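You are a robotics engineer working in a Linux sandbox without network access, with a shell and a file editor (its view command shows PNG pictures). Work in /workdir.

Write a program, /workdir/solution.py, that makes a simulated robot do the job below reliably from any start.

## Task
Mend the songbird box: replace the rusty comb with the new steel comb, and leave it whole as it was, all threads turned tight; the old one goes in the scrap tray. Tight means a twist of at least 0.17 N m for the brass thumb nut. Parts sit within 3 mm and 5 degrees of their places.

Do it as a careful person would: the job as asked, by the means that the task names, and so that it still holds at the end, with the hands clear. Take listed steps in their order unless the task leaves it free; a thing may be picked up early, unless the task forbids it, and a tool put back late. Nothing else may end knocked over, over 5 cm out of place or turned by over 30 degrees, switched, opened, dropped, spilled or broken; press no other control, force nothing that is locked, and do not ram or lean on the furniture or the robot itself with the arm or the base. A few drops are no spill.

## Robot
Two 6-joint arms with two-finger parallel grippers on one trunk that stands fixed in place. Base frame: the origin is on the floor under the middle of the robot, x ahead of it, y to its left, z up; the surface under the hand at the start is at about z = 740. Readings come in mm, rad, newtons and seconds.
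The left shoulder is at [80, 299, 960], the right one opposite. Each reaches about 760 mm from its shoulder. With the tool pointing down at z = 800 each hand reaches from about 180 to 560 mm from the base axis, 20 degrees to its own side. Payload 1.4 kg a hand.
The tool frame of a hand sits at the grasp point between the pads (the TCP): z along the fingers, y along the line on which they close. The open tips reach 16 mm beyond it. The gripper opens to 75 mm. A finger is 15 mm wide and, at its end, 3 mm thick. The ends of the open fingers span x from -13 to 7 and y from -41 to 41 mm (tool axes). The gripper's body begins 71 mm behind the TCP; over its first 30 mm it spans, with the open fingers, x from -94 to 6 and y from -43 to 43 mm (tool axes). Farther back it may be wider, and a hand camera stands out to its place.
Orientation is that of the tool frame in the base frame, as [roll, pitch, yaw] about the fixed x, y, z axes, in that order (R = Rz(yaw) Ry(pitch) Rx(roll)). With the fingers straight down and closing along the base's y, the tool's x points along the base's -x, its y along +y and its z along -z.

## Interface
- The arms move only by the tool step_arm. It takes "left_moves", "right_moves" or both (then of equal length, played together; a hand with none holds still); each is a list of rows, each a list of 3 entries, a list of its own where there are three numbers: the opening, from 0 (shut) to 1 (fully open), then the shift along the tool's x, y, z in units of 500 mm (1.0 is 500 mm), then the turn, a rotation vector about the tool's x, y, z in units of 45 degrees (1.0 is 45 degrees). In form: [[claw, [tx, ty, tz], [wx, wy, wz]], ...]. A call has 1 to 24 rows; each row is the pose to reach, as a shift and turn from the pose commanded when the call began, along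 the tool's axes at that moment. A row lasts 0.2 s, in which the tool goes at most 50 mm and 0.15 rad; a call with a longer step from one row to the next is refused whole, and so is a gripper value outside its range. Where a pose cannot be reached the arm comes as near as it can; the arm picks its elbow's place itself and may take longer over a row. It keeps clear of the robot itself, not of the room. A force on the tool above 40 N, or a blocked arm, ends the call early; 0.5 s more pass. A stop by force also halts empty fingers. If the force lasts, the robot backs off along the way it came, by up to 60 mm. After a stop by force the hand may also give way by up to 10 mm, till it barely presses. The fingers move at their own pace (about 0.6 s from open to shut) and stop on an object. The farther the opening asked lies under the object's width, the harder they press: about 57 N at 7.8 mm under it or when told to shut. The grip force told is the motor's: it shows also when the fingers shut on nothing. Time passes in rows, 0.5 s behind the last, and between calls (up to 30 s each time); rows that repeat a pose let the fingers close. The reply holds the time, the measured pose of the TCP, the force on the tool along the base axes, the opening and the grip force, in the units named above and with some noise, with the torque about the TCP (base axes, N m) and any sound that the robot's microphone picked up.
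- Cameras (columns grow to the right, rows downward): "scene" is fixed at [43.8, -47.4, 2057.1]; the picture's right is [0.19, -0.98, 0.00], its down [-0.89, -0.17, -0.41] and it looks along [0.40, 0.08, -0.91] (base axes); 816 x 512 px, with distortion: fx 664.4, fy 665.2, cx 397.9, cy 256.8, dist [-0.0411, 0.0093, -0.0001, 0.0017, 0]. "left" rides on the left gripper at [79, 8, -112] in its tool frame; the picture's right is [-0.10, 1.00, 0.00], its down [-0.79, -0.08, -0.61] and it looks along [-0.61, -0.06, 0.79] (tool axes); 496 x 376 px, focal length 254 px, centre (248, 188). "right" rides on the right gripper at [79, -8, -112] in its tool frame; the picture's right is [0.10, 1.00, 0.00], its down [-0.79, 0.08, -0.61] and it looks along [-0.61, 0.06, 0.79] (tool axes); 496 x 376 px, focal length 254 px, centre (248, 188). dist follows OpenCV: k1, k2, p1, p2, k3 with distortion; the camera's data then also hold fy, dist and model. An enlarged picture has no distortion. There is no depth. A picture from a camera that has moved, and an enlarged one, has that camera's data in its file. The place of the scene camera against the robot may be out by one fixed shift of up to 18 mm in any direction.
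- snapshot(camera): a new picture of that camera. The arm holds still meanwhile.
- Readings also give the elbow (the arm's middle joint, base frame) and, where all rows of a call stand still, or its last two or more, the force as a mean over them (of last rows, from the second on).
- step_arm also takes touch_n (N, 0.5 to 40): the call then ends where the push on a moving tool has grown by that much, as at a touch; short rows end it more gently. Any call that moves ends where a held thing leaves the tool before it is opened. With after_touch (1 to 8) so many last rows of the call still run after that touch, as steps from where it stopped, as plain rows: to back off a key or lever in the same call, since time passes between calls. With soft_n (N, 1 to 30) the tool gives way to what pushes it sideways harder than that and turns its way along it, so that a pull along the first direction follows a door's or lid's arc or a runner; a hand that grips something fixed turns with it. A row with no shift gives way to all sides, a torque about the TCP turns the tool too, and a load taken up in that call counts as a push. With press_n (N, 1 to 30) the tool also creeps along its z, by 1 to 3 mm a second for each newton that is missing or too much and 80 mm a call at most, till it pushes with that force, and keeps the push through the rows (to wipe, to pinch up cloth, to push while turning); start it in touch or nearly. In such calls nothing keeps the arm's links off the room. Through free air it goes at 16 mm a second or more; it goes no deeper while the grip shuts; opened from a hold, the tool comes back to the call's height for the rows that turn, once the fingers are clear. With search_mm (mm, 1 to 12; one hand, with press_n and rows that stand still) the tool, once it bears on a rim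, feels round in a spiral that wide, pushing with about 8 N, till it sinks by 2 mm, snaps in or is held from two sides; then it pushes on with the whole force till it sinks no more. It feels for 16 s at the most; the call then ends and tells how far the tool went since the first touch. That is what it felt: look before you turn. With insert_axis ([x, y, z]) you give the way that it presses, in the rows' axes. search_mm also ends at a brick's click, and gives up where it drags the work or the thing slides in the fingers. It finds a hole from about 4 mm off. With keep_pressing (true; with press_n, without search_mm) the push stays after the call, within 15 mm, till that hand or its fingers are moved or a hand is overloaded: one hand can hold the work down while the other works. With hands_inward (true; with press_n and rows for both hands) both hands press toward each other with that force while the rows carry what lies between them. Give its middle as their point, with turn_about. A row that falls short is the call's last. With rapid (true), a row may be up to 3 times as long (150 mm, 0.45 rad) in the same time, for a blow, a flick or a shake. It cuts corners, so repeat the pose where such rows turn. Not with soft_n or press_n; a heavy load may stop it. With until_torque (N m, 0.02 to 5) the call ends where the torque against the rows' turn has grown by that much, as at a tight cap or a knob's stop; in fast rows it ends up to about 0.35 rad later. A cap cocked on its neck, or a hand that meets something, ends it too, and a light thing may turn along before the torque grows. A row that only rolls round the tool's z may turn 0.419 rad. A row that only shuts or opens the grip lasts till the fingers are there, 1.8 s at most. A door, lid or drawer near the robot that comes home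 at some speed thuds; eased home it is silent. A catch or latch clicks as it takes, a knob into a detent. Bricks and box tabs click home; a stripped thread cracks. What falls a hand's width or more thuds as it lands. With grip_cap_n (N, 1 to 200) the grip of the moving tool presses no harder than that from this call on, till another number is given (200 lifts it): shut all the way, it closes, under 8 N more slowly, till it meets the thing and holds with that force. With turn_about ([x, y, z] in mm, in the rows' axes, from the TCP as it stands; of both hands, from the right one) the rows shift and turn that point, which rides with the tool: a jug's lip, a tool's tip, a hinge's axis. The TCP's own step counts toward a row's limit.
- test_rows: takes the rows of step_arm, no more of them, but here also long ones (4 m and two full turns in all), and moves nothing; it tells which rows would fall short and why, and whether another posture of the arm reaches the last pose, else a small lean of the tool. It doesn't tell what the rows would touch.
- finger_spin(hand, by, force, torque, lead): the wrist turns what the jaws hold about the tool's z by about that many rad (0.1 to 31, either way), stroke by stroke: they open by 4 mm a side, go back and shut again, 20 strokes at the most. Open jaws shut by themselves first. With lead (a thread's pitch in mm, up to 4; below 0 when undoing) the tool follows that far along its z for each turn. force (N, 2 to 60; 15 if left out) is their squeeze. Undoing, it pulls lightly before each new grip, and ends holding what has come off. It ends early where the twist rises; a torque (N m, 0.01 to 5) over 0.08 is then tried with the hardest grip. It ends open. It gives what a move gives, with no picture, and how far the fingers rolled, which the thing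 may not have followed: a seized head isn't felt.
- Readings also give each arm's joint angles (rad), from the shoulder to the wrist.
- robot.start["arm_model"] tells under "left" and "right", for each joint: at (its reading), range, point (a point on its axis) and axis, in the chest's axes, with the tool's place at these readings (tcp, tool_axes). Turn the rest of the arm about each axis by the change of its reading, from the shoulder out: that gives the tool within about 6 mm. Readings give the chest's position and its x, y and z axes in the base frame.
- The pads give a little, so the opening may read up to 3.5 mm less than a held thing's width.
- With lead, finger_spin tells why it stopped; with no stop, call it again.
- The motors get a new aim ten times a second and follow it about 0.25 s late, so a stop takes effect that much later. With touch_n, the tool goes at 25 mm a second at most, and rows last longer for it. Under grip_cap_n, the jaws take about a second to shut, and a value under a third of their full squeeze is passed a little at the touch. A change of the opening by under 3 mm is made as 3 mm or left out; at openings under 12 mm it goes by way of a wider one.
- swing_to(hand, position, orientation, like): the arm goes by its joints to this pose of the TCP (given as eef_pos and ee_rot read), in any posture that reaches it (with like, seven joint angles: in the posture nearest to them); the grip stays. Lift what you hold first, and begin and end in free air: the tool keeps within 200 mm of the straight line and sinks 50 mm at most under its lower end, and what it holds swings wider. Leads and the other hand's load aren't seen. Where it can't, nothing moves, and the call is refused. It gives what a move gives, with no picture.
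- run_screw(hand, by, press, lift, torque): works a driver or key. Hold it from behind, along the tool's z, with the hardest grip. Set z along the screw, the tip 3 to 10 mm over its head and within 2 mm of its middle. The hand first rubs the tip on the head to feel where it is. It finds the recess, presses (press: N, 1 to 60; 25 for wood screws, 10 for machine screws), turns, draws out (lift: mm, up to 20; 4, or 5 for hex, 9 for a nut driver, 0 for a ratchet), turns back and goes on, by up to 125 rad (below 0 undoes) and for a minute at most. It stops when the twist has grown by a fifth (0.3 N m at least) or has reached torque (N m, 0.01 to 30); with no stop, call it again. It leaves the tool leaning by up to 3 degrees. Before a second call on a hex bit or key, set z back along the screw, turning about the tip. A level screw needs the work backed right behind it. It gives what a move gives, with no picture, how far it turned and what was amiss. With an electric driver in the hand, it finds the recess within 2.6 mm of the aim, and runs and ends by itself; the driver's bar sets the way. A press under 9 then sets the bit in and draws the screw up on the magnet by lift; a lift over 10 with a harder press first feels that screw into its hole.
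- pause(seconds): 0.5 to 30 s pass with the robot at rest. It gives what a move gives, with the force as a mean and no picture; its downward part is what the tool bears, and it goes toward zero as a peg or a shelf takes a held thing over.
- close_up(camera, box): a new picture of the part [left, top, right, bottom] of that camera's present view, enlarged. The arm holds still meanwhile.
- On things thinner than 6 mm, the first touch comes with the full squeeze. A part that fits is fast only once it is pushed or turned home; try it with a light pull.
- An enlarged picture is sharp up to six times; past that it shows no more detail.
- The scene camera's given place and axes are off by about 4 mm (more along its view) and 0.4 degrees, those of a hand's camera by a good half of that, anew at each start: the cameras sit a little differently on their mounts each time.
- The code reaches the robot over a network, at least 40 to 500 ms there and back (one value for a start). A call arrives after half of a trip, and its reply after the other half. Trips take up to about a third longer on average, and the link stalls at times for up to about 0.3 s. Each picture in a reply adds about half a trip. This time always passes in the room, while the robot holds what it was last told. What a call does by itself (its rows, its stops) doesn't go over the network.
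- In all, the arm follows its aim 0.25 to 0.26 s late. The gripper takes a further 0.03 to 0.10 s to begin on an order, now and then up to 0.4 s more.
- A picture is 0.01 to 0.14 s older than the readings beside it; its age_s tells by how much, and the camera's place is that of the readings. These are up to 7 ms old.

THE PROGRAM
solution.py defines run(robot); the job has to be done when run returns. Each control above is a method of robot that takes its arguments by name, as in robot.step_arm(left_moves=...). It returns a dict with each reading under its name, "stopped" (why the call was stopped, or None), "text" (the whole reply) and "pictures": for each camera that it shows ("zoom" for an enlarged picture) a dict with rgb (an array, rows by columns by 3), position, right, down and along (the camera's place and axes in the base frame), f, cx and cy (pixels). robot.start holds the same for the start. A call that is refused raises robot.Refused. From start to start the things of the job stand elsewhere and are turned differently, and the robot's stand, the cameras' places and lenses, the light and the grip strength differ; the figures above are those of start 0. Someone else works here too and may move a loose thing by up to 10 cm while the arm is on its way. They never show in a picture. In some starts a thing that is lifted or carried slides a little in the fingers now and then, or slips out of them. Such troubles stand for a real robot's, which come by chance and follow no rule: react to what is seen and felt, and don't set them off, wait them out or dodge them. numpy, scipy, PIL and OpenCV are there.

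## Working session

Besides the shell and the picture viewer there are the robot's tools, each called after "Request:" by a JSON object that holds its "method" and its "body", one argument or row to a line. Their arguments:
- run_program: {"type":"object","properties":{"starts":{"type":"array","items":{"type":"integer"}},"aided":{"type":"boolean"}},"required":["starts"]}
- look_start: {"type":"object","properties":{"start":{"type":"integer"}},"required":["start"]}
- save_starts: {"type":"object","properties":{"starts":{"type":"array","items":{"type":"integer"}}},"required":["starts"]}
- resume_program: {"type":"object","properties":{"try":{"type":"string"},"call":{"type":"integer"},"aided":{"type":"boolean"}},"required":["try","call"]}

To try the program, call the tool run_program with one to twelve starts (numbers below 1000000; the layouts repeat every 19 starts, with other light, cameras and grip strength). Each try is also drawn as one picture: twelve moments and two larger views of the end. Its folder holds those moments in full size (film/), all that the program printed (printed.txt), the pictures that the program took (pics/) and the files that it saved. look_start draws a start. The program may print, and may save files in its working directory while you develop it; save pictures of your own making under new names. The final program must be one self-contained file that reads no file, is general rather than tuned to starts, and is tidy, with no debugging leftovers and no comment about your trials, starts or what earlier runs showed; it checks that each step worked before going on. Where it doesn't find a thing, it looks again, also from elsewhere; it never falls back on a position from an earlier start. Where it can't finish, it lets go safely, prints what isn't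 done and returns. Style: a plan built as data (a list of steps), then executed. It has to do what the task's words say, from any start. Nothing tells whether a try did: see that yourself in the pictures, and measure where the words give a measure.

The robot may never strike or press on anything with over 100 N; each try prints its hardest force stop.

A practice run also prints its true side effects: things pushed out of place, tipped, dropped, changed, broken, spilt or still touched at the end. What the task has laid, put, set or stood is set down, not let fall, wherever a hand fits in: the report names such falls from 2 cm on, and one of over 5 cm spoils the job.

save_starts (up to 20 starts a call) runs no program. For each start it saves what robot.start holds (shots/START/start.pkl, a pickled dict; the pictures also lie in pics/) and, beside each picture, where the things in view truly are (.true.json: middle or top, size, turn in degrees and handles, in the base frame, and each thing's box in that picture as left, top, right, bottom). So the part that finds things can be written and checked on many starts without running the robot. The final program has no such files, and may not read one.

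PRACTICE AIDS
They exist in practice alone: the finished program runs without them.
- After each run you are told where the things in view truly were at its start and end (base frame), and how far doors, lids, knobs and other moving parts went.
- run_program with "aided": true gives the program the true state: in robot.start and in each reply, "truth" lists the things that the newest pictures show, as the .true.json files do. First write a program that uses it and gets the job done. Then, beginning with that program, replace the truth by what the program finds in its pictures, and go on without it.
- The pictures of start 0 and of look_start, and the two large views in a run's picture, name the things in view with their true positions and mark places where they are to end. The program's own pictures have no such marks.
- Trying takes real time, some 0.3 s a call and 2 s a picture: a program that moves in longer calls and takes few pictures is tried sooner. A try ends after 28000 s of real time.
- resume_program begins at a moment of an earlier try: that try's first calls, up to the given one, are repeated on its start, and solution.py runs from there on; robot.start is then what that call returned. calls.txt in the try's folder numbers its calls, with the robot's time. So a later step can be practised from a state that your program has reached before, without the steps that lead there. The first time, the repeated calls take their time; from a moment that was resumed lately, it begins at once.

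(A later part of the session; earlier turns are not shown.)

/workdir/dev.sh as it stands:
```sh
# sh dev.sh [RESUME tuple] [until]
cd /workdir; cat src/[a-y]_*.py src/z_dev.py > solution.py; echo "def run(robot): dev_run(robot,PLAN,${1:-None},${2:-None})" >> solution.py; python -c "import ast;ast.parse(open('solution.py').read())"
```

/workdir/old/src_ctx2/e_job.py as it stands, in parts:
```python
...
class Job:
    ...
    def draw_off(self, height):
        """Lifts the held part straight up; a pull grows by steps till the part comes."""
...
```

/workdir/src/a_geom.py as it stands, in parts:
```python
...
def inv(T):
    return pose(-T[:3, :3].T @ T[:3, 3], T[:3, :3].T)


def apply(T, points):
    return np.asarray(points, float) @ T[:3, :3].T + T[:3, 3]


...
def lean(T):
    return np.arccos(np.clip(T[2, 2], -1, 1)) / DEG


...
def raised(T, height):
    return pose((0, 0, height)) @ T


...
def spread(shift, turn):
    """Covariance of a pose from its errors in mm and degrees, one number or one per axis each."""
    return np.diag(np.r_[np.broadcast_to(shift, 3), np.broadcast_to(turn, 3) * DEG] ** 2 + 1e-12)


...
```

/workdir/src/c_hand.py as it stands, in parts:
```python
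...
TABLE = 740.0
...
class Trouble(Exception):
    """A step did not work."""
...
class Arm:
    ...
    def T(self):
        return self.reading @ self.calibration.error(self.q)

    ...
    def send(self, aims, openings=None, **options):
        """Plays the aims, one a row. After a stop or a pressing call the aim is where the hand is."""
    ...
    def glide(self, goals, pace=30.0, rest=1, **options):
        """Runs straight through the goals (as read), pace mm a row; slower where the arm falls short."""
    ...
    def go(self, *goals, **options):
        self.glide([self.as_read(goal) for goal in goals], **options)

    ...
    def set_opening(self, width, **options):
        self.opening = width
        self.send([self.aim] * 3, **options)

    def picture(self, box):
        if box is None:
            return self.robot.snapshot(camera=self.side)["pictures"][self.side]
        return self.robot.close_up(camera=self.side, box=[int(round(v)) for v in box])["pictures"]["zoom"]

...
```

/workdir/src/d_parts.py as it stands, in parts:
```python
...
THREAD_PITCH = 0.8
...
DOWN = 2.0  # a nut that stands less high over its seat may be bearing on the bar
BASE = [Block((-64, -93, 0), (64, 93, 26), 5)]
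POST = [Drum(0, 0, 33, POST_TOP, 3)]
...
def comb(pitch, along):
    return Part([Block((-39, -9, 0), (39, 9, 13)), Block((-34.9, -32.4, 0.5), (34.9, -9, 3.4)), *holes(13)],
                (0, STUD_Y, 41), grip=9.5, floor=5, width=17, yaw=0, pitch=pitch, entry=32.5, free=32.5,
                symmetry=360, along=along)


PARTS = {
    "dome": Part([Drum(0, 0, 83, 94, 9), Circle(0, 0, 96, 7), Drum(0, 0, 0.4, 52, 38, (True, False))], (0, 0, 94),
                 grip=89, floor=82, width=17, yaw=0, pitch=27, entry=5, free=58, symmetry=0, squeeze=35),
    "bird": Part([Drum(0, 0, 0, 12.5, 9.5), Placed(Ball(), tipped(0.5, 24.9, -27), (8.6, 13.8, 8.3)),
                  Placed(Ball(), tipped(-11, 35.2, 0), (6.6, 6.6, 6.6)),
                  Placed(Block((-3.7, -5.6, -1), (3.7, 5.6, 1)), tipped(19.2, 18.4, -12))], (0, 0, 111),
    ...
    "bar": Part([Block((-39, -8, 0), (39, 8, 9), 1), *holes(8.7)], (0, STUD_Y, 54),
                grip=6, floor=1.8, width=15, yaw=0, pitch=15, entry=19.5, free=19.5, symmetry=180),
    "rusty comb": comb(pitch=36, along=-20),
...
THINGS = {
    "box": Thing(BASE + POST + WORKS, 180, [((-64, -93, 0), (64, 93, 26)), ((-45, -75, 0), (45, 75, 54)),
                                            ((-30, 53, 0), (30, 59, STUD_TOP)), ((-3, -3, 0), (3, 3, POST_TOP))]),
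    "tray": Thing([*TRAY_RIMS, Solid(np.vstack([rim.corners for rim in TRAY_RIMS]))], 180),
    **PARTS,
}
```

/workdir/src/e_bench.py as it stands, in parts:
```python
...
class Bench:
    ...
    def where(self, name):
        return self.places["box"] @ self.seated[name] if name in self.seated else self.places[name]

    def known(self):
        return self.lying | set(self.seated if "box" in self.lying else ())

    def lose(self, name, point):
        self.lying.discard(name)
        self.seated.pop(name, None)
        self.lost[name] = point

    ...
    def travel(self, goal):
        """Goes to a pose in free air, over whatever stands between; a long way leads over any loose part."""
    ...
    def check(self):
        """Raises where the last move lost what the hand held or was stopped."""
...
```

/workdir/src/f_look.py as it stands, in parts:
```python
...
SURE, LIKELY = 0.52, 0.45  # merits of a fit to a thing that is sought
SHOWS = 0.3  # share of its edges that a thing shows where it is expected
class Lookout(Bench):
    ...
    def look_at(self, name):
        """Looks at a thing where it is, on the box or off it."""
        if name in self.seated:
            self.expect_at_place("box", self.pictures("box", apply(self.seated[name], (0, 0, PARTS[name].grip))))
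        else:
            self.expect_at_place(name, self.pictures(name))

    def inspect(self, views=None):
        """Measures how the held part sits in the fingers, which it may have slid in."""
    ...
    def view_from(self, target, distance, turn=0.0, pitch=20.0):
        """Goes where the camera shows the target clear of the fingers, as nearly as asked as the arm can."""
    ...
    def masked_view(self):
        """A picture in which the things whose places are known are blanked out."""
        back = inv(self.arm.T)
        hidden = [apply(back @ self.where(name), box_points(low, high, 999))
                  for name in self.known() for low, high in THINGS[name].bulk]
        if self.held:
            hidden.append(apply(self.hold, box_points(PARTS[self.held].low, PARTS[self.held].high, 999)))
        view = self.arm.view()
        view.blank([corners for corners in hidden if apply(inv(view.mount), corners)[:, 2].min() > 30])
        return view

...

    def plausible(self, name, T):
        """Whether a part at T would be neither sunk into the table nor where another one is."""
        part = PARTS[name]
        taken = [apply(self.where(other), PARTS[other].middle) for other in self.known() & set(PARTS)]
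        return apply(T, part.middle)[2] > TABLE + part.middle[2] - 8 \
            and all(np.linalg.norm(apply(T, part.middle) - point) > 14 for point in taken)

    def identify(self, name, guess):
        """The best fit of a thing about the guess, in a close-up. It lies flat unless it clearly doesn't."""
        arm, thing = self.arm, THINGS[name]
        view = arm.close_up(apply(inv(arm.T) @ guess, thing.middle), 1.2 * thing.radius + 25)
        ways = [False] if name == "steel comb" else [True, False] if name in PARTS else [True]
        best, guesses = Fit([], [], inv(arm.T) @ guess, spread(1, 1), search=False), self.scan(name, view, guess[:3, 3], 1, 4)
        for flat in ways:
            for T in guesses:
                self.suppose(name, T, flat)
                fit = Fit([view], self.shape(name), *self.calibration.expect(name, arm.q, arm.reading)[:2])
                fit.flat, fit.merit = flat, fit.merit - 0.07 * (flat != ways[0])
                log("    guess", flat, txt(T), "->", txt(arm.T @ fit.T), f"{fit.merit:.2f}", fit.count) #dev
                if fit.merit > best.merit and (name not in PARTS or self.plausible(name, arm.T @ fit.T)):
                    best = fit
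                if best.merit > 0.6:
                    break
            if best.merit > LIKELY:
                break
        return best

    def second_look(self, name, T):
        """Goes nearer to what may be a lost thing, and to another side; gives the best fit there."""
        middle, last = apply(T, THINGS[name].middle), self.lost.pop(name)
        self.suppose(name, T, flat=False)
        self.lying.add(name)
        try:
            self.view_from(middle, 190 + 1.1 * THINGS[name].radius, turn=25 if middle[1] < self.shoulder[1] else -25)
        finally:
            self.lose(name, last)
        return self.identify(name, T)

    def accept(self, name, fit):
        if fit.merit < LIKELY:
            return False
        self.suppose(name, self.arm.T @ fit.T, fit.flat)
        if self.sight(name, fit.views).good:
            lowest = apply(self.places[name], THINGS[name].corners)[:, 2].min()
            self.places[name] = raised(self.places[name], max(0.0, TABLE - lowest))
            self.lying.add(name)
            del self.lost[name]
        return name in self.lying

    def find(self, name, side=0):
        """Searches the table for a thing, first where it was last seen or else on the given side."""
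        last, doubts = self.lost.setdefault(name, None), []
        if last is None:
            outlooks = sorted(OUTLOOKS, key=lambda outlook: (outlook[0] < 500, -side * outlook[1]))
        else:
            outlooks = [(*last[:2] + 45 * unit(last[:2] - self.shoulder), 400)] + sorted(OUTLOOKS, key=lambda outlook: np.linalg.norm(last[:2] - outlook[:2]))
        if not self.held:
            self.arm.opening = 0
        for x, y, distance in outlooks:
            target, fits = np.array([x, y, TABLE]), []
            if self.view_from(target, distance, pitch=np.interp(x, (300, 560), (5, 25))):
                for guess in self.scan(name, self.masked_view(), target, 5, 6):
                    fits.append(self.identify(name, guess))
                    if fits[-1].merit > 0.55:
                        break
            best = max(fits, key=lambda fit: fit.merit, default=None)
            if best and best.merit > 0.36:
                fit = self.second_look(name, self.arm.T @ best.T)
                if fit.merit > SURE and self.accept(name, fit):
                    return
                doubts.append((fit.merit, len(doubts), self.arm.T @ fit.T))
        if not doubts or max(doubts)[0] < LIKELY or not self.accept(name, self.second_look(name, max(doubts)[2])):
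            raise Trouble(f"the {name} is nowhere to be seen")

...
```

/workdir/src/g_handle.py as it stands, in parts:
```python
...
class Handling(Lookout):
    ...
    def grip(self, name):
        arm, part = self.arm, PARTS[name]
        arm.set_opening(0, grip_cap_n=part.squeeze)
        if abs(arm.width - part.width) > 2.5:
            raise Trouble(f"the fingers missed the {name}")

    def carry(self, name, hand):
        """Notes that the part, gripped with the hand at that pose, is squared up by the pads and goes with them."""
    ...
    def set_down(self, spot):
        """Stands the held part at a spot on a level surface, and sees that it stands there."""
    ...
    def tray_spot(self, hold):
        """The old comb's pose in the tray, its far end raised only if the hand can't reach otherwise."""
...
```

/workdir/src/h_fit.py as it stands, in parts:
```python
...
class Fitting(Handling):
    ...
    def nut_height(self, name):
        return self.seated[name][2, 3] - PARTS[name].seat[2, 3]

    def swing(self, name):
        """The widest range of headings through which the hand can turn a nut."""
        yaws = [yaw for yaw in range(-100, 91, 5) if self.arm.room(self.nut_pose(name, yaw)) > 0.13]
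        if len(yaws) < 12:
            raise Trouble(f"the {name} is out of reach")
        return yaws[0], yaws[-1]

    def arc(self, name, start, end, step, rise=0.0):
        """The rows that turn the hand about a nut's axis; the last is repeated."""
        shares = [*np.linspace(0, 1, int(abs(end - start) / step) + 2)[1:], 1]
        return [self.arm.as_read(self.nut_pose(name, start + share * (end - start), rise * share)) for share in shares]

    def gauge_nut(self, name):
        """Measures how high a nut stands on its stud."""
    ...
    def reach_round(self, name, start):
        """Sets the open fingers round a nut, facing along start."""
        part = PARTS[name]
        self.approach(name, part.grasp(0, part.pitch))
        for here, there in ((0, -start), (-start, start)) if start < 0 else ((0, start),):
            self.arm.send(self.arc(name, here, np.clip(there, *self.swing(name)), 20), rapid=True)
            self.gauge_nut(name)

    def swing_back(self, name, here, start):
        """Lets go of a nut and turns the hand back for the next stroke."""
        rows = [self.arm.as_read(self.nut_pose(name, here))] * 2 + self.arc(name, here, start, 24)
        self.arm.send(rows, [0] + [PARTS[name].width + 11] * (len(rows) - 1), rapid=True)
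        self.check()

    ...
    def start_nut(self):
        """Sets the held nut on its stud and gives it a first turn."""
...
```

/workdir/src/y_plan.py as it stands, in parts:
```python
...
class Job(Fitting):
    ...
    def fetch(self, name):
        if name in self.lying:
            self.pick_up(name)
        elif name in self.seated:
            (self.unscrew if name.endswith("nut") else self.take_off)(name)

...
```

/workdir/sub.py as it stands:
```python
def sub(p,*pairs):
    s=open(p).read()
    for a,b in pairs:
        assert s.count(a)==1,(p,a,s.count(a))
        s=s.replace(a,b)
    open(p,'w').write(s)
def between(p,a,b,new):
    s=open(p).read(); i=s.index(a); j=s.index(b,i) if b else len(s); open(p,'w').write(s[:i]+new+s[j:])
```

```bash
cd /workdir && cat src/g_handle.py src/h_fit.py
```

```text
# ---------------------------------------------------------------- taking and setting down

class Handling(Lookout):
    def approach(self, name, grasp):
        """Brings the open fingers down round a part, looking at it on the way."""
        arm, part = self.arm, PARTS[name]
        above = part.high[2] - part.floor
        arm.opening = part.width + 13
        self.travel(raised(self.where(name) @ grasp, above + 35))
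        self.look_at(name)
        for height, pace in ((above + 4, 15), (0, 8)):
            arm.go(raised(self.where(name) @ grasp, height), pace=pace)
            self.check()
            self.look_at(name)
        arm.settle(self.where(name) @ grasp, within=1.2, tries=3)

    def grip(self, name):
        arm, part = self.arm, PARTS[name]
        arm.set_opening(0, grip_cap_n=part.squeeze)
        if abs(arm.width - part.width) > 2.5:
            raise Trouble(f"the fingers missed the {name}")

    def carry(self, name, hand):
        """Notes that the part, gripped with the hand at that pose, is squared up by the pads and goes with them."""
        part, hold = PARTS[name], inv(hand) @ self.where(name)
        pinch = apply(hold, (0, 0, part.grip))
        across = hold[:3, 1] if name.endswith(("comb", "bar")) else unit([0, 1, 0] - hold[1, 2] * hold[:3, 2])
        square = rot(np.cross(across, [0, np.sign(across[1]), 0]) / np.sinc(np.arccos(min(1, abs(across[1]))) / np.pi))
        self.held, self.hold = name, pose(pinch * [1, 0, 1], square) @ pose(-pinch) @ hold
        self.seated.pop(name, None)
        self.lying.discard(name)

    def lift(self, name, height):
        """Grips a part and lifts it straight up; the pull grows by steps till the part comes."""
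        arm = self.arm
        self.grip(name)
        start = arm.T
        for pull in range(12, 110, 8):
            arm.go(raised(start, pull), pace=4, rest=2)
            if arm.T[2, 3] - start[2, 3] > 7 or arm.stopped:
                break
        else:
            arm.go(start, pace=8)
            raise Trouble(f"the {name} does not come off")
        self.carry(name, start)
        self.check()
        arm.go(raised(start, max(height, arm.T[2, 3] - start[2, 3])), pace=8)
        self.check()
        self.inspect()

    def take_off(self, name):
        part = PARTS[name]
        self.approach(name, part.grasp(part.yaw, part.pitch, along=part.along))
        self.lift(name, part.free + 15)

    def usable(self, hand, width, ignore=(), room=0.1, gap=8):
        """Whether the hand can go straight down to this pose, within its reach and clear of the things around."""
        hands = [raised(hand, height) for height in (0, 45)]
        return self.gap(self.cloud(hands, width), ignore) > gap and all(self.arm.room(T) > room for T in hands)

    def choose_grasp(self, name, ignore=()):
        """The most natural way to take a part that lies on the table, or None."""
        part, place = PARTS[name], self.where(name)
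        bearing = self.bearing(place[:3, 3])
        turns = range(0, 360, 15) if part.symmetry == 0 else (0, 180)
        keeps_turn = name in ("steel comb", "bird", "cover", "bar", "dome")
        options = [(3 * abs(bank) + 4 * abs(skew) + abs(pitch - part.pitch) + abs(along - part.along)
                    + (70 * (turn != 0) if keeps_turn else abs(wrap(heading(place) + turn - bearing)) / 5),
                    part.yaw + turn + skew, pitch, bank, along)
                   for turn in turns for pitch in {part.pitch, 0, 22, 30, 36, 42} for bank in (0, -8, 8, -16, 16)
                   for skew in ((0, -15, 15, -30, 30) if name in ("bird", "cover") else (0,))
                   for along in ({part.along, -20, 0} if name.endswith(("comb", "bar")) else (0,))]
        for room, gap in ((0.12, 8), (0.02, 2)):
            for _, yaw, pitch, bank, along in sorted(options):
                grasp = part.grasp(yaw, pitch, bank, along)
                if abs(wrap(heading(place) + yaw - bearing)) < 140 \
                        and self.cloud([place @ grasp], part.width + 13)[:, 2].min() > TABLE - 1 \
                        and self.usable(place @ grasp, part.width + 13, [name, *ignore], room, gap):
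                    return grasp
        return None

    def pick_up(self, name):
        """Takes a part from the table; another one that is in the hand's way is first put elsewhere."""
        grasp = self.choose_grasp(name)
        if grasp is None:
            for other in sorted(self.lying & set(PARTS) - {name, "rusty comb"}):
                if self.choose_grasp(name, [other]) is not None and self.choose_grasp(other) is not None:
                    self.shunned.append(self.where(other)[:3, 3])
                    self.pick_up(other)
                    self.set_down(self.parking())
                    return self.pick_up(name)
            self.lose(name, self.where(name)[:3, 3])
            raise Trouble(f"the {name} lies out of reach")
        self.approach(name, grasp)
        self.lift(name, 25)

    def lower(self, goal, lag=5.0, most=25.0):
        """Lowers the held part to the goal and on till something bears it; tells by how much it ends above it."""
        arm, hand = self.arm, goal @ inv(self.hold)
        for depth in np.arange(lag + 2, most + 1, 5):
            arm.go(raised(hand, -depth), pace=4, rest=2)
            self.check()
            if arm.T[2, 3] - hand[2, 3] + depth > lag:
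                break
        return arm.T[2, 3] - hand[2, 3]

    def let_go(self):
        """Eases off the push, opens and rises clear; gives the pose where the part was left."""
        arm, part = self.arm, PARTS[self.held]
        arm.glide([raised(arm.reading, -1)], pace=5)
        left = arm.T @ self.hold
        arm.set_opening(part.width + 11)
        self.held = None
        arm.go(raised(arm.T, part.high[2] - part.floor + 12), pace=8)
        return left

    def set_down(self, spot):
        """Stands the held part at a spot on a level surface, and sees that it stands there."""
        name = self.held
        self.travel(raised(spot, 25) @ inv(self.hold))
        self.inspect()
        self.arm.go(raised(spot, 8) @ inv(self.hold), pace=8, rest=0)
        if self.lower(spot) > 9:
            self.shunned.append(spot[:3, 3])
            raise Trouble(f"something is in the way of the {name}")
        left = self.let_go()
        self.lying.add(name)
        flat = spot[2, 3] == TABLE
        self.calibration.place(name, level(*left[:2, 3], TABLE if flat else TABLE + TRAY_FLOOR, heading(left)),
                               spread((4, 4, 0.2), (0.1, 0.1, 3)) if flat else spread((4, 4, 1), (1, 1, 3)))
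        self.look_at(name)

    def lanes(self):
        """Points that the hand will sweep where it has to work low: at the comb's seat, the tray and the new comb."""
        old, new = PARTS["rusty comb"], PARTS["steel comb"]
        grasp = old.grasp(0, old.pitch, along=old.along)
        hands = [self.places["box"] @ old.seat @ grasp]
        if "rusty comb" in self.seated:
            hands += [self.tray_spot(inv(grasp)) @ grasp @ pose((0, side, 0)) for side in (-12, 12)]
        if "steel comb" in self.lying:
            place = self.places["steel comb"]
            hands += [place @ new.grasp(turn, 40) for turn in (0, 180)
                      if abs(wrap(heading(place) + turn - self.bearing(place[:3, 3]))) < 110]
        return self.cloud(hands, 30)

    def parking(self, grasp=None):
        """A free spot for the held part, near the box and out of the hand's way; it also allows the given grasp."""
        part, lanes = PARTS[self.held], self.lanes()
        body, holds = box_points(part.low, part.high, 25), [inv(self.hold)] + ([] if grasp is None else [grasp])
        options = []
        for x, y, turn in itertools.product(range(270, 471, 25), range(-60, 571, 30), range(-90, 91, 30)):
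            spot = level(x, y, TABLE, self.bearing(np.array([x, y])) + turn - facing(holds[0]))
            turns = [abs(wrap(facing(spot @ hand) - self.bearing(spot[:3, 3]))) for hand in holds]
            if max(turns) < 100 and all(np.linalg.norm(spot[:3, 3] - point) > 40 + part.radius for point in self.shunned):
                far = np.linalg.norm(spot[:2, 3] - self.places["box"][:2, 3]) + max(0, 340 - x)
                options.append((far + sum(turns), len(options), spot))
        for margin in (45, 25, 10):
            for _, _, spot in sorted(options):
                points = apply(spot, body)
                if points[:, 0].min() > NEAR_EDGE and self.gap(points) > margin and part.gap(spot, lanes) > margin * 0.6 \
                        and all(self.usable(spot @ hand, part.width + 13, room=0.15, gap=margin * 0.6) for hand in holds):
                    return spot
        raise Trouble(f"there is no room to put the {self.held} down")

    def tray_spot(self, hold):
        """The old comb's pose in the tray, its far end raised only if the hand can't reach otherwise."""
        part, middle = PARTS["rusty comb"], self.places["tray"][:3, 3]
        back = level(0, 0, 0, -facing(inv(hold))) @ pose((0, -part.middle[1], 0))
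        heel = pose((part.low[0], 0, 0))
        for tilt, short, turn in itertools.product(range(0, 33, 4), (0, 10), (0, -15, 15, -30, 30)):
            spot = level(*middle[:2], TABLE + TRAY_FLOOR, self.bearing(middle) + turn) @ pose((-short, 0, 0)) \
                @ heel @ pose(axes=rot([0, -tilt * DEG, 0])) @ inv(heel) @ back
            if self.usable(spot @ inv(hold), part.width + 11, ["tray"], room=0.01):
                return spot
        raise Trouble("the tray is out of reach")


# ---------------------------------------------------------------- fitting parts on the box

class Fitting(Handling):
    def height_over(self, seat):
        return (inv(self.places["box"] @ seat) @ self.arm.T @ self.hold)[2, 3]

    def hand_over(self, seat, height):
        return raised(self.places["box"] @ seat, height) @ inv(self.hold)

    def seat_for_held(self, yaw=None):
        """The held part's seat; a round part's is turned so that the hand faces along yaw."""
        part = PARTS[self.held]
        turn = (part.yaw if yaw is None else yaw) - facing(inv(self.hold))
        return part.seat @ level(0, 0, 0, 0 if part.symmetry else turn)

    def held_handily(self):
        """Whether the held part can go on the box as it is gripped."""
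        part, seat = PARTS[self.held], self.seat_for_held()
        hand = seat @ inv(self.hold)
        bank, pitch = np.arcsin(abs(hand[2, 1])) / DEG, np.arcsin(-hand[2, 0]) / DEG
        return abs(wrap(facing(hand) - part.yaw)) < 20 and bank < 10 and abs(pitch - part.pitch) < 12 \
            and all(self.arm.room(self.hand_over(seat, height)) > 0.05 for height in (0, part.free + 16))

    def line_up(self, seat):
        """Measures the box and the held part in the same pictures; the cover hides the box."""
        part = PARTS[self.held]
        if self.held == "cover":
            self.inspect()
            return
        views = self.pictures("box", apply(seat, (0, 0, part.entry)), min(part.radius + 12, 60))
        self.inspect(views)
        self.expect_at_place("box", views)

    def peer_round(self, seat):
        """Measures the box from both sides of the held cover."""
        for side in (-1, 1):
            self.travel(self.hand_over(pose((-70, 175 * side, 0)) @ seat, PARTS["cover"].free))
            self.expect_at_place("box", [self.arm.view()])

    def feel_down(self, seat, depth):
        """Lowers the held part till it is within depth of its seat, circling ever wider where it catches."""
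        arm, part, radii = self.arm, PARTS[self.held], [1.5, 2.5, 3.5, 5]
        height, caught = self.height_over(seat), False
        while height > depth:
            goal = arm.as_read(self.hand_over(seat, min(height, part.entry) - (7 if height > part.entry - 4 else 10)))
            if not caught:
                arm.glide([goal], pace=2.5, rest=2)
            elif radii:
                radius = radii.pop(0)
                arm.send([pose(radius * np.array([np.cos(a), np.sin(a), 0])) @ goal @ level(0, 0, 0, 0.4 * radius * np.sin(2 * a))
                          for a in np.arange(11) * 0.75] + [goal] * 2)
            else:
                return False
            self.check()
            height, caught = self.height_over(seat), self.height_over(seat) > height - 1.5
            log(f"    height {height:.1f}") #dev
        return True

    def thread_on(self, seat, depth):
        """Brings the held part onto what takes it, till it is within depth of its seat."""
        arm, part = self.arm, PARTS[self.held]
        if self.held == "cover":
            self.peer_round(seat)
        self.travel(self.hand_over(seat, part.free + 16))
        self.line_up(seat)
        for attempt in range(3):
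            arm.go(self.hand_over(seat, part.entry + 5), pace=8)
            self.check()
            self.line_up(seat)
            arm.settle(self.hand_over(seat, part.entry + 3), within=0.7, tries=4)
            if self.feel_down(seat, depth):
                return
        raise Trouble(f"the {self.held} does not go on")

    def snap_home(self, seat):
        """Pushes the held part ever harder till it is heard to take."""
        arm = self.arm
        for push in range(8, 125, 6):
            arm.go(self.hand_over(seat, -push), pace=3, rest=2)
            if re.search("snap|click", arm.text):
                return
            self.check()
            if arm.force[2] > 33:
                break
        arm.go(self.hand_over(seat, 0), pace=6)
        raise Trouble(f"the {self.held} does not click home")

    def gauge(self, name, cov):
        """Measures a part on the box; gives its pose beside its seat, or None if it doesn't show there."""
        part, seat = PARTS[name], self.seated[name]
        views = self.pictures("box", apply(seat, part.middle), np.clip(part.radius + 12, 45, 60))
        box = self.sight("box", views, without=name)
        fit = Fit(views, part.shape, box.T @ seat, cov, [(self.shape("box", name), box.T)])
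        log(f"    gauge {name} share {fit.share:.2f} n {fit.count}", as_nudge(inv(box.T @ seat) @ fit.T) / SIX) #dev
        return inv(box.T @ seat) @ fit.T if box.good and fit.share > SHOWS and fit.count > 40 else None

    def check_seat(self, name):
        """Sees that a part sits in its place, from a second side if it doesn't seem to."""
        part, seat = PARTS[name], self.seated[name]
        for turn in (None, -20, 35):
            if turn:
                self.view_from(apply(self.where(name), part.middle), 170 + 1.2 * part.radius, turn, 25)
            off = self.gauge(name, spread((1.2, 1.2, 2), (1, 1, 3)))
            if off is not None and np.linalg.norm(off[:3, 3]) < 2.5 and lean(off) < 2.5 \
                    and (abs(heading(off)) < 3.5 or not part.symmetry):
                return
        if off is None:
            self.lose(name, self.where(name)[:3, 3])
        else:
            self.seated[name] = seat @ off
        raise Trouble(f"the {name} does not sit in its place")

    # ------------------------------------------------------------ the nuts

    def nut_pose(self, name, yaw, rise=0.0):
        part = PARTS[name]
        return raised(self.places["box"] @ self.seated.get(name, part.seat) @ part.grasp(yaw, part.pitch), rise)

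    def nut_height(self, name):
        return self.seated[name][2, 3] - PARTS[name].seat[2, 3]

    def swing(self, name):
        """The widest range of headings through which the hand can turn a nut."""
        yaws = [yaw for yaw in range(-100, 91, 5) if self.arm.room(self.nut_pose(name, yaw)) > 0.13]
        if len(yaws) < 12:
            raise Trouble(f"the {name} is out of reach")
        return yaws[0], yaws[-1]

    def arc(self, name, start, end, step, rise=0.0):
        """The rows that turn the hand about a nut's axis; the last is repeated."""
        shares = [*np.linspace(0, 1, int(abs(end - start) / step) + 2)[1:], 1]
        return [self.arm.as_read(self.nut_pose(name, start + share * (end - start), rise * share)) for share in shares]

    def gauge_nut(self, name):
        """Measures how high a nut stands on its stud."""
        off = self.gauge(name, spread((0.2, 0.2, 1.2), 0.1))
        if off is None:
            self.lose(name, self.where(name)[:3, 3])
            raise Trouble(f"the {name} is not on its stud")
        self.seated[name] = raised(self.seated[name], off[2, 3])
        log(f"    nut height {self.nut_height(name):.2f}") #dev

    def reach_round(self, name, start):
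        """Sets the open fingers round a nut, facing along start."""
        part = PARTS[name]
        self.approach(name, part.grasp(0, part.pitch))
        for here, there in ((0, -start), (-start, start)) if start < 0 else ((0, start),):
            self.arm.send(self.arc(name, here, np.clip(there, *self.swing(name)), 20), rapid=True)
            self.gauge_nut(name)

    def swing_back(self, name, here, start):
        """Lets go of a nut and turns the hand back for the next stroke."""
        rows = [self.arm.as_read(self.nut_pose(name, here))] * 2 + self.arc(name, here, start, 24)
        self.arm.send(rows, [0] + [PARTS[name].width + 11] * (len(rows) - 1), rapid=True)
        self.check()

    def unscrew(self, name):
        """Turns a nut off stroke by stroke; near the thread's end, a light pull after each tells whether it is free."""
        arm, (start, end) = self.arm, self.swing(name)
        rise = THREAD_PITCH * (end - start) / 360
        self.reach_round(name, start)
        for count in range(int(9 / rise)):
            turn = [arm.aim] + self.arc(name, start, end, 18, rise)
            arm.send(turn, [0] * len(turn), rapid=True, grip_cap_n=200)
            self.check()
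            if abs(arm.width - PARTS[name].width) > 2.5:
                raise Trouble(f"the fingers missed the {name}")
            self.seated[name] = raised(self.seated[name], rise)
            loose = self.nut_height(name) > 4.3
            if loose:
                low = arm.T
                arm.go(raised(low, 13), pace=6, rest=2)
                if arm.T[2, 3] - low[2, 3] > 7:
                    self.carry(name, low)
                    arm.go(raised(low, 25), pace=8)
                    self.check()
                    self.inspect()
                    return
            self.swing_back(name, end, start)
            if loose or count % 3 == 0:
                self.gauge_nut(name)
        raise Trouble(f"the {name} does not come off")

    def start_nut(self):
        """Sets the held nut on its stud and gives it a first turn."""
        arm, name, part = self.arm, self.held, PARTS[self.held]
        end, start = self.swing(name)
        seat = self.seat_for_held(start)
        self.thread_on(seat, 7.5)
        self.lower(self.places["box"] @ raised(seat, 4.5))
        turn = [arm.as_read(self.hand_over(seat @ level(0, 0, 0, a), 0)) for a in np.linspace(0, end - start, 20)]
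        arm.send(turn + turn[-1:], rapid=True, until_torque=0.25)
        height, here = self.height_over(seat), facing(inv(self.places["box"]) @ arm.T)
        self.held, self.seated[name] = None, raised(part.seat, np.clip(height, 4, 5))
        self.swing_back(name, here, start)

    def wind(self, name, start, end):
        """One stroke down the thread, which ends early where the nut resists; gives the heading that it got to."""
        arm = self.arm
        self.grip(name)
        arm.send(self.arc(name, start, end, 10, THREAD_PITCH * (end - start) / 360), rapid=True, until_torque=0.2)
        yaw = facing(inv(self.places["box"]) @ arm.T)
        self.seated[name] = raised(self.seated[name], THREAD_PITCH * (yaw - start) / 360)
        return yaw

    def tighten(self, name, yaw, end, drag):
        """Twists a nut up step by step; gives the heading that it got to and the twist beyond the wrist's drag."""
        twist = 0.0
        while yaw > end + 4 and twist < TIGHT:
            yaw -= 6
            self.arm.glide([self.arm.as_read(self.nut_pose(name, yaw))], rest=3)
            self.check()
            twist = max(twist, self.arm.torque[2] - drag)
        return yaw, twist

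    def run_down(self, name):
        """Turns a nut that is on its stud down till it is tight, or as tight as the pads can make it."""
        arm, (end, start), drags, stalls = self.arm, self.swing(name), [0.05], 0
        for count in range(int(8 * 360 / THREAD_PITCH / (start - end))):
            if count % 3 == 0 or stalls:
                self.gauge_nut(name)
            yaw, twist = self.wind(name, start, end), 0.0
            if "torque" not in (arm.stopped or ""):
                drags.append(arm.torque[2])
            else:
                stalls += 1
                if self.nut_height(name) < DOWN:
                    yaw, twist = self.tighten(name, yaw, end, max(0.05, np.median(drags)))
            done = twist >= (TIGHT if stalls < 3 else TIGHT_ENOUGH)
            self.swing_back(name, yaw, yaw if done else start)
            if done:
                self.gauge_nut(name)
                if self.nut_height(name) < DOWN:
                    arm.go(raised(arm.T, 30), pace=8)
                    return
            if done or stalls > 4:
                break
        self.cocked.add(name)
        raise Trouble(f"the {name} does not run down its thread")
```

```bash
cd /workdir && cat src/y_plan.py src/z_dev.py; cat sub.py summ.py; ls runs | tail -30
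```

```text
# ---------------------------------------------------------------- the job

class Job(Fitting):
    """The steps of the job. Each can be begun again from wherever a trouble left it."""

    def __init__(self, robot):
        super().__init__(robot)
        self.cocked = set()

    def get_ready(self):
        Arm(self.robot, "right").go(tool((280, -330, 1000)))
        self.arm.go(tool((300, 400, 1000)), tool((300, 420, 900), 50))
        self.learn_camera()
        self.arm.go(tool((300, 400, 1000)))

    def locate(self, name, side):
        if name not in self.lying:
            self.find(name, side)
        if name == "box":
            self.survey_box()

    def fetch(self, name):
        if name in self.lying:
            self.pick_up(name)
        elif name in self.seated:
            (self.unscrew if name.endswith("nut") else self.take_off)(name)

    def put_aside(self, name):
        self.fetch(name)
        self.set_down(self.parking())

    def scrap(self, name):
        self.fetch(name)
        self.view_from(self.places["tray"][:3, 3], 270, turn=25, pitch=28)
        self.look_at("tray")
        spot = self.tray_spot(self.hold)
        self.travel(raised(spot, 45) @ inv(self.hold))
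        self.look_at("tray")
        self.set_down(self.tray_spot(self.hold))
        if np.any(np.abs(apply(inv(self.places["tray"]) @ self.where(name), PARTS[name].middle)[:2]) > (35, 25)):
            raise Trouble(f"the {name} is not in the tray")

    def fetch_to_fit(self, name):
        """Takes a part, and takes it anew from the table if the first grip doesn't suit the box."""
        part = PARTS[name]
        self.fetch(name)
        if not self.held_handily():
            self.set_down(self.parking(part.grasp(part.yaw, part.pitch)))
            self.pick_up(name)

    def put_on(self, name):
        self.fetch_to_fit(name)
        seat = self.seat_for_held()
        if name == "bird":
            self.thread_on(seat, 6)
            self.snap_home(seat)
        else:
            self.thread_on(seat, 2.8)
            self.lower(self.places["box"] @ seat)
        self.let_go()
        self.seated[name] = seat
        self.check_seat(name)

    def screw_on(self, name):
        if name in self.seated and name not in self.cocked:
            self.reach_round(name, self.swing(name)[1])
        else:
            self.fetch_to_fit(name)
            self.cocked.discard(name)
            self.start_nut()
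        self.run_down(name)

    def withdraw(self):
        self.travel(tool((300, 400, 1000)))

    def get_clear(self):
        """Brings the hand straight up out of whatever it was at, with what it holds or else open."""
        arm = self.arm
        if not self.held:
            arm.glide([arm.reading], pace=6)
            arm.set_opening(min(FULL_OPENING, max(arm.width, 17) + 11))
        rise = 15 + (PARTS[self.held].free if self.held else 45)
        if arm.T[2, 3] < TABLE + 260:
            arm.go(raised(arm.T, rise), pace=8)

    def recover(self, afresh):
        """Gets clear and finds what is lost; to begin afresh, it also puts down what it holds."""
        self.get_clear()
        for name in sorted(self.lost, key=list(THINGS).index):
            self.find(name)
        if afresh and self.held:
            self.set_down(self.parking())

    def stand_down(self):
        """Puts down what the hand holds and takes the hand away."""
        for action in (self.get_clear, lambda: self.held and self.set_down(self.parking()), self.withdraw):
            with contextlib.suppress(Trouble, self.robot.Refused):
                action()


PLAN = [
    ("get the arms and the hand's camera ready", Job.get_ready),
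    *[(f"find the {name}", Job.locate, name, side) for name, side in (("box", 0), ("steel comb", 1), ("tray", -1))],
    *[(f"take the {name} off", Job.put_aside, name) for name in ("dome", "bird", "cover", "near nut", "far nut", "bar")],
    ("put the rusty comb in the scrap tray", Job.scrap, "rusty comb"),
    *[(f"put the {name} on", Job.put_on, name) for name in ("steel comb", "bar")],
    *[(f"turn the {name} on tight", Job.screw_on, name) for name in ("far nut", "near nut")],
    *[(f"put the {name} on", Job.put_on, name) for name in ("cover", "bird", "dome")],
    ("take the hand clear", Job.withdraw),
]
ATTEMPTS = 6


def attempt(job, text, action, *arguments):
    """Does one step, again after a trouble; tells whether it was done."""
    for count in range(ATTEMPTS):
        try:
            if count:
                job.recover(afresh=count > 1)
            action(job, *arguments)
            return True
        except (Trouble, job.robot.Refused) as trouble:
            print(f"{text}: {trouble}")
            log("!! TROUBLE", text, trouble) #dev
    return False


def run(robot):
    job = Job(robot)
    for index, step in enumerate(PLAN):
        if not attempt(job, *step):
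            job.stand_down()
            print("Not done:", "; ".join(text for text, *_ in PLAN[index:]))
            return
    print("The box is mended and whole, and the rusty comb lies in the scrap tray.")


import pickle, os, sys, time, traceback
np.set_printoptions(precision=2,suppress=True,linewidth=170)
SIX=np.array([1,1,1,DEG,DEG,DEG])
def realtime():
    open('.t','w').write('x'); return os.stat('.t').st_mtime
class Rec:
    "dev only: logs every call"
    def __init__(s,robot,n=0):
        s.r=robot; s.start=robot.start; s.Refused=robot.Refused
        s.L=[('start',{},s.strip(s.start),None)]; s.n=n; s.f=open('dbg.txt','w'); s.np=0; s.t0=realtime(); s.fits=[]; s.truth={}
        s.note(s.start)
    def note(s,r):
        if r.get('truth'): s.last_truth=r['truth']
        for t in r.get('truth') or []: s.truth[t['name']]=t
    def strip(s,r):
        d={k:v for k,v in r.items() if k!='pictures'}; d['pics']=r.get('pictures',{}); return d
    def __getattr__(s,name):
        def call(**kw):
            s.n+=1
            r=getattr(s.r,name)(**kw); s.note(r)
            s.L.append((name if name not in('snapshot','close_up') else 'snap',kw,s.strip(r),None))
            if 'left_eef_pos' in r:
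                extra=[l for l in r['text'].split('\n') if not l.startswith(('left_','right_','chest','t:','left joints','right joints'))]
                o={k:v for k,v in kw.items() if not k.endswith('_moves') and k not in('rapid','grip_cap_n')}
                s.log(f"#{s.n} {len(kw.get('left_moves',kw.get('right_moves',[])))}r {o or ''} t={r['t']:.0f} p={r['left_eef_pos']} F={np.round(r.get('left_mean force',r['left_contact_force']),1).tolist()} Tz={r['left_ft_torque'][2]} w={r['left_gripper_width']} {' | '.join(extra)}")
            else: s.np+=1
            return r
        return call
    def log(s,*a): print(*a,file=s.f,flush=True)
    def save(s):
        pickle.dump(s.L,open('log.pkl','wb')); pickle.dump(freeze(s.fits),open('fits.pkl','wb'))
def freeze(o,memo=None):
    memo={} if memo is None else memo
    if isinstance(o,Rec): return ('@robot',)
    if id(o) in memo: return memo[id(o)][0]
    if isinstance(o,dict):
        d={}; memo[id(o)]=(d,o); d.update({k:freeze(v,memo) for k,v in o.items() if k not in('reply','cache','tone','tensor')}); return d
    if isinstance(o,(list,tuple)): return type(o)(freeze(v,memo) for v in o)
    if globals().get(type(o).__name__) is type(o) and hasattr(o,'__dict__'):
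        d={'@':type(o).__name__}; memo[id(o)]=(d,o); d['v']=freeze(o.__dict__,memo); return d
    return o
def thaw(o,robot=None,memo=None):
    memo={} if memo is None else memo
    if isinstance(o,tuple) and len(o)==1 and isinstance(o[0],str) and o[0]=='@robot': return robot
    if id(o) in memo: return memo[id(o)]
    if isinstance(o,dict) and '@' in o:
        x=object.__new__(globals()[o['@']]); memo[id(o)]=x; x.__dict__.update(thaw(o['v'],robot,memo)); return x
    if isinstance(o,dict):
        d={}; memo[id(o)]=d; d.update({k:thaw(v,robot,memo) for k,v in o.items()}); return d
    if isinstance(o,(list,tuple)): return type(o)(thaw(v,robot,memo) for v in o)
    return o
REC=[None]
def log(*a): REC[0].log(*a)
_view=Arm.view
def _v(self,*a,**k):
    v=_view(self,*a,**k); v.index=REC[0].np-1; return v
def _wrapfit(cls,name):
    f=getattr(cls,name)
    def g(self,*a,**k):
        r=f(self,*a,**k); F=r
        if isinstance(F,Fit):
            what=a[0] if a and isinstance(a[0],str) else self.held
            log(f"  {name} {what} fit{len(REC[0].fits)} pic{[getattr(v,'index',-1) for v in F.views]} share={F.share:.2f} n={F.count} d={as_nudge(inv(F.guess)@F.T)/SIX}")
            REC[0].fits.append(dict(what=what,views=[(getattr(v,'index',-1),v.mount) for v in F.views],width=self.arm.width,shape=F.shape,others=F.others,guess=F.guess,prior=F.prior,T=F.T,hand=self.arm.T))
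        else: log(f"  {name} {[x for x in a if isinstance(x,(str,int,float))]} -> {r}")
        return r
    setattr(cls,name,g)
def txt(T): return f'({T[0,3]:.0f},{T[1,3]:.0f},{T[2,3]:.0f},{heading(T):.0f}|{lean(T):.0f})'
def dev_run(robot,steps,resume=None,until=None):
    Arm.view=_v
    for n in ('sight','inspect','learn_camera','lower'): _wrapfit(Job,n)
    for n in ('parking','tray_spot'):
        def g(self,*a,f=getattr(Job,n),n=n):
            t=time.process_time(); r=f(self,*a); log(f"  {n} -> {txt(r)} hand {facing(r@inv(self.hold if n=='parking' else a[0])):.0f} {time.process_time()-t:.1f}s"); return r
        setattr(Job,n,g)
    first=0
    if resume:
        ck=pickle.load(open(f'/workdir/runs/{resume[0]}/ck_{resume[1]}.pkl','rb'))
        rec=REC[0]=Rec(robot,ck['n']); job=thaw(ck['job'],rec); first=int(str(resume[1]).split('r')[0]); job.outlines={}
    else:
        rec=REC[0]=Rec(robot); job=Job(rec)
    now=[first]; rcv=Job.recover
    def ck(tag,text):
        job.outlines={}; pickle.dump(dict(n=rec.n,job=freeze(job)),open(f'ck_{tag}.pkl','wb'))
        log(f"== step {tag} at call {rec.n} real {realtime()-rec.t0:.0f}s cpu {time.process_time():.0f}s: {text}")
    def recover(self,afresh=False): ck(f'{now[0]}r{rec.n}','recover'); rcv(self,afresh)
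    Job.recover=recover
    try:
        if resume and 'r' in str(resume[1]):
            try: job.recover()
            except Trouble as e: log('!! TROUBLE',e)
        for i,step in list(enumerate(steps))[first:until]:
            now[0]=i; ck(i,step[0])
            if not attempt(job,*step):
                job.stand_down(); print('NOT DONE',step[0]); break
        else: ck(i+1,'end'); print('done')
    except Exception:
        log(traceback.format_exc()); print(traceback.format_exc()[-600:])
    finally: rec.save()
def sub(p,*pairs):
    s=open(p).read()
    for a,b in pairs:
        assert s.count(a)==1,(p,a,s.count(a))
        s=s.replace(a,b)
    open(p,'w').write(s)
def between(p,a,b,new):
    s=open(p).read(); i=s.index(a); j=s.index(b,i) if b else len(s); open(p,'w').write(s[:i]+new+s[j:])
"summ.py RUNNO : troubles and near misses of a batch"
import sys,glob,re
for d in sorted(glob.glob(f'runs/{sys.argv[1]}_start*')):
    L=open(d+'/dbg.txt').read().split('\n'); step=''; out=[]; tz=[]; hs=0
    for i,l in enumerate(L):
        if l.startswith('== step'): step=l.split()[2]; last=l
        if 'TROUBLE' in l or 'Traceback' in l or 'out of reach' in l or re.search('heard: (?!pop|snap)',l) or ('stopped' in l and 'torque grew' not in l):
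            out.append(f'  [{step}] '+re.sub(r' F=.*? w=',' w=',l)[:190])
        m=re.match(r'  (sight|inspect) (.*) fit(\d+).*share=([\d.]+) n=(\d+) d=\[(.*)\]',l)
        if m:
            v=[float(x) for x in m[6].split()]
            if float(m[4])<0.48 or (m[1]=='inspect' and (max(map(abs,v[:3]))>2.5 or max(map(abs,v[3:]))>2.5)): out.append(f'  [{step}] {l.strip()[:130]}')
        if 'heard: snap' in l: tz.append('snap@'+re.search(r'F=\[.*, (.*?)\]',l)[1])
        if 'heard: pop' in l: tz.append('pop@'+re.search(r'F=\[.*, (.*?)\]',l)[1])
        if 'torque grew' in l:
            t=[re.search(r'Tz=(\S+)',x)[1] for x in L[i+1:i+12] if x.startswith('#')]; w=[float(re.search(r' w=(\S+)',x)[1]) for x in L[i+1:i+12] if x.startswith('#')]
            k=next((j for j,x in enumerate(w) if x>28),len(w)); tz.append('T'+'/'.join(t[:k]))
    print(d[5:],last[8:45],*tz); print(*out[:int(sys.argv[2]) if len(sys.argv)>2 else 14],sep='\n') if out else None
018_start37
019_start100
019_start101
020_start0
021_start102
021_start103
021_start104
021_start105
022_start102
023_start102
024_start106
024_start107
024_start108
024_start109
024_start110
024_start111
024_start112
024_start113
025_start114
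025_start115
025_start116
025_start117
025_start118
025_start119
025_start120
025_start121
025_start122
025_start123
025_start124
025_start125
```

```bash
cd /workdir && cp -r src old/src_ctx6a && cat > /tmp/e1.py <<'EOF'
import sys; sys.path.insert(0,'/workdir')
from sub import *
# --- parts
sub('src/d_parts.py',
 ("grip=9.5, floor=5, width=17, ", "grip=9.5, floor=5, width=17.2, "),
 ("grip=6, floor=1.8, width=15,", "grip=6, floor=2.6, width=15,"))
# --- approach, grip
sub('src/g_handle.py',
 ("""            arm.go(raised(self.where(name) @ grasp, height), pace=pace)
""", """            goal = raised(self.where(name) @ grasp, height)
            arm.go(raised(goal, arm.T[2, 3] - goal[2, 3]), goal, pace=pace)
"""),
 ("within=1.2, tries=3)", "within=1.2)"),
 ("""        arm, part = self.arm, PARTS[name]
        arm.set_opening(0, grip_cap_n=part.squeeze)
        if abs(arm.width - part.width) > 2.5:
            raise Trouble(f"the fingers missed the {name}")
""", """        \"\"\"Shuts the fingers on a part, again and higher up where they catch what it sits on.\"\"\"
        arm, part = self.arm, PARTS[name]
        arm.set_opening(0, grip_cap_n=part.squeeze)
        for _ in range(2):
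            if arm.width > part.width + 1.2:
                arm.set_opening(arm.width + 8)
                arm.glide([raised(arm.aim, 2.5)], pace=2.5, rest=2)
                arm.set_opening(0)
        if abs(arm.width - part.width) > 2.5:
            self.lose(name, self.where(name)[:3, 3])
            raise Trouble(f"the fingers missed the {name}")
"""))
# --- nuts
sub('src/h_fit.py',
 ("""        \"\"\"Measures how high a nut stands on its stud.\"\"\"
        off = self.gauge(name, spread((0.2, 0.2, 1.2), 0.1))
        if off is None:
            self.lose(name, self.where(name)[:3, 3])
            raise Trouble(f"the {name} is not on its stud")
        self.seated[name] = raised(self.seated[name], off[2, 3])
""", """        \"\"\"Corrects the height of a nut on its stud, as reckoned from its turns, by a picture.\"\"\"
        off = self.gauge(name, spread((0.2, 0.2, 1.2), 0.1))
        if off is not None:
            self.seated[name] = raised(self.seated[name], off[2, 3])
"""))
between('src/h_fit.py', "    def unscrew(self, name):", "    def start_nut(self):", '''    def draw_off(self, name):
        """Pulls lightly at the gripped nut, and lifts it off its stud if it is free."""
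        arm, low = self.arm, self.arm.T
        arm.go(raised(low, 13), pace=6, rest=2)
        if arm.T[2, 3] - low[2, 3] > 3.5:
            self.carry(name, low)
            arm.go(raised(low, 25), pace=8)
            self.check()
            self.inspect()
        return self.held == name

    def unscrew(self, name):
        """Turns a nut off stroke by stroke; near the thread's end it is tried with a pull after each."""
        arm, (start, end) = self.arm, self.swing(name)
        rise = THREAD_PITCH * (end - start) / 360
        self.reach_round(name, start)
        for count in range(int(9 / rise)):
            self.grip(name)
            yaw = end if count or self.nut_height(name) < LOOSE else start
            if yaw == end:
                arm.send(self.arc(name, start, end, 10, rise), rapid=True)
                self.check()
                self.seated[name] = raised(self.seated[name], rise)
            loose = self.nut_height(name) >= LOOSE
            if loose and self.draw_off(name):
                return
            self.swing_back(name, yaw, start)
            if loose or count % 3 == 0:
                self.gauge_nut(name)
        raise Trouble(f"the {name} does not come off")

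''')
sub('src/d_parts.py', ("BASE = [", "LOOSE = 4.0  # one that stands higher may have left the thread\nBASE = ["))
sub('src/h_fit.py', ("""    # ------------------------------------------------------------ the nuts
""", """    def seen_on_box(self, name):
        \"\"\"Looks whether a part that was lost close to its seat is there, or has stuck on its way down.\"\"\"
        part, last = PARTS[name], self.lost[name]
        seat = raised(part.seat, min(part.entry / 2, 5))
        if last is None or np.linalg.norm((self.places["box"] @ seat)[:2, 3] - last[:2]) > 40:
            return False
        self.seated[name] = seat
        self.view_from(apply(self.where(name), part.middle), 170 + 1.2 * part.radius, -20, 25)
        off = self.gauge(name, spread((1.5, 1.5, max(3, part.entry / 3)), (3, 3, 6)), share=0.45)
        if off is None:
            self.lose(name, last)
        else:
            self.seated[name] = seat @ off
            del self.lost[name]
        return off is not None

    # ------------------------------------------------------------ the nuts
"""),
 ("def gauge(self, name, cov):", "def gauge(self, name, cov, share=SHOWS):"),
 ("if box.good and fit.share > SHOWS and fit.count > 40 else None", "if box.good and fit.share > share and fit.count > 40 else None"))
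sub('src/y_plan.py', ("""            self.find(name)
        if afresh""", """            if name not in PARTS or not self.seen_on_box(name):
                self.find(name)
        if afresh"""))
# --- finder
between('src/f_look.py', "    def plausible(self, name, T):", "    def identify(self", '''    def plausible(self, name, T):
        """Whether a part at T would rest on or just above the table, and not be one of the others."""
        part = PARTS[name]
        lowest, middle = apply(T, part.corners)[:, 2].min() - TABLE, apply(T, part.middle)
        return -7 < lowest < 14 and lean(T) < 24 and all(
            np.linalg.norm(apply(self.where(other), PARTS[other].middle) - middle) > 0.6 * min(part.radius, PARTS[other].radius)
            for other in self.known() & set(PARTS))

''')
sub('src/f_look.py', ("""                if best.merit > 0.6:
                    break
""", ""),
 ("""        \"\"\"Goes nearer to what may be a lost thing, and to another side; gives the best fit there.\"\"\"
""", """        \"\"\"Goes nearer to what may be a lost thing, and to another side; gives the best fit there, if any.\"\"\"
"""),
 ("""            self.view_from(middle, 190 + 1.1 * THINGS[name].radius, turn=25 if middle[1] < self.shoulder[1] else -25)
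""", """            there = self.view_from(middle, 190 + 1.1 * THINGS[name].radius, turn=25 if middle[1] < self.shoulder[1] else -25)
"""),
 ("""        return self.identify(name, T)
""", """        return self.identify(name, T) if there else None
"""),
 ("""        if fit.merit < LIKELY:
            return False
""", """        if not fit or fit.merit < LIKELY:
            return False
"""),
 ("if fits[-1].merit > 0.55:", "if fits[-1].merit > 0.6:"),
 ("""                if fit.merit > SURE and self.accept(name, fit):
                    return
                doubts.append((fit.merit, len(doubts), self.arm.T @ fit.T))
""", """                if fit and fit.merit > SURE and self.accept(name, fit):
                    return
                if fit:
                    doubts.append((fit.merit, len(doubts), self.arm.T @ fit.T))
"""))
EOF
python /tmp/e1.py && sh dev.sh; grep -n "nut height" runs/025_start116/dbg.txt | head -40
```

```text
159:    nut height 0.44
163:    nut height -0.27
168:    nut height 0.17
178:    nut height 1.46
187:    nut height 2.69
196:    nut height 3.93
202:    nut height 4.28
237:    nut height -0.10
242:    nut height -0.44
248:    nut height -0.19
258:    nut height 0.97
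268:    nut height 1.88
278:    nut height 2.92
288:    nut height 3.91
297:    nut height 4.37
616:    nut height 4.72
629:    nut height 3.69
642:    nut height 2.94
656:    nut height 1.72
669:    nut height 0.64
681:    nut height 0.17
718:    nut height 4.88
731:    nut height 3.74
744:    nut height 2.41
757:    nut height 1.12
770:    nut height -0.41
```

```bash
cd /workdir && cat > /tmp/e2.py <<'EOF'
import sys; sys.path.insert(0,'/workdir')
from sub import *
between('src/y_plan.py', "    def scrap(self, name):", "    def fetch_to_fit", '''    def in_tray(self, name):
        return name in self.lying and lean(self.where(name)) < 12 and np.all(
            np.abs(apply(inv(self.places["tray"]) @ self.where(name), PARTS[name].middle)[:2]) < (35, 25))

    def scrap(self, name):
        if self.in_tray(name):
            return
        self.fetch(name)
        self.view_from(self.places["tray"][:3, 3], 270, turn=25, pitch=28)
        self.look_at("tray")
        self.travel(raised(self.tray_spot(self.hold), 45) @ inv(self.hold))
        self.look_at("tray")
        self.set_down(self.tray_spot(self.hold))
        if not self.in_tray(name):
            raise Trouble(f"the {name} is not in the tray")

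''')
sub('src/f_look.py', ('''        """A picture in which the things whose places are known are blanked out."""''', '''        """A picture in which the box and the parts whose places are known are blanked out."""'''),
 ("for name in self.known() for low, high in THINGS[name].bulk]", "for name in self.known() - {\"tray\"} for low, high in THINGS[name].bulk]"))
EOF
python /tmp/e2.py && sh dev.sh
```

```text
(no output)
```

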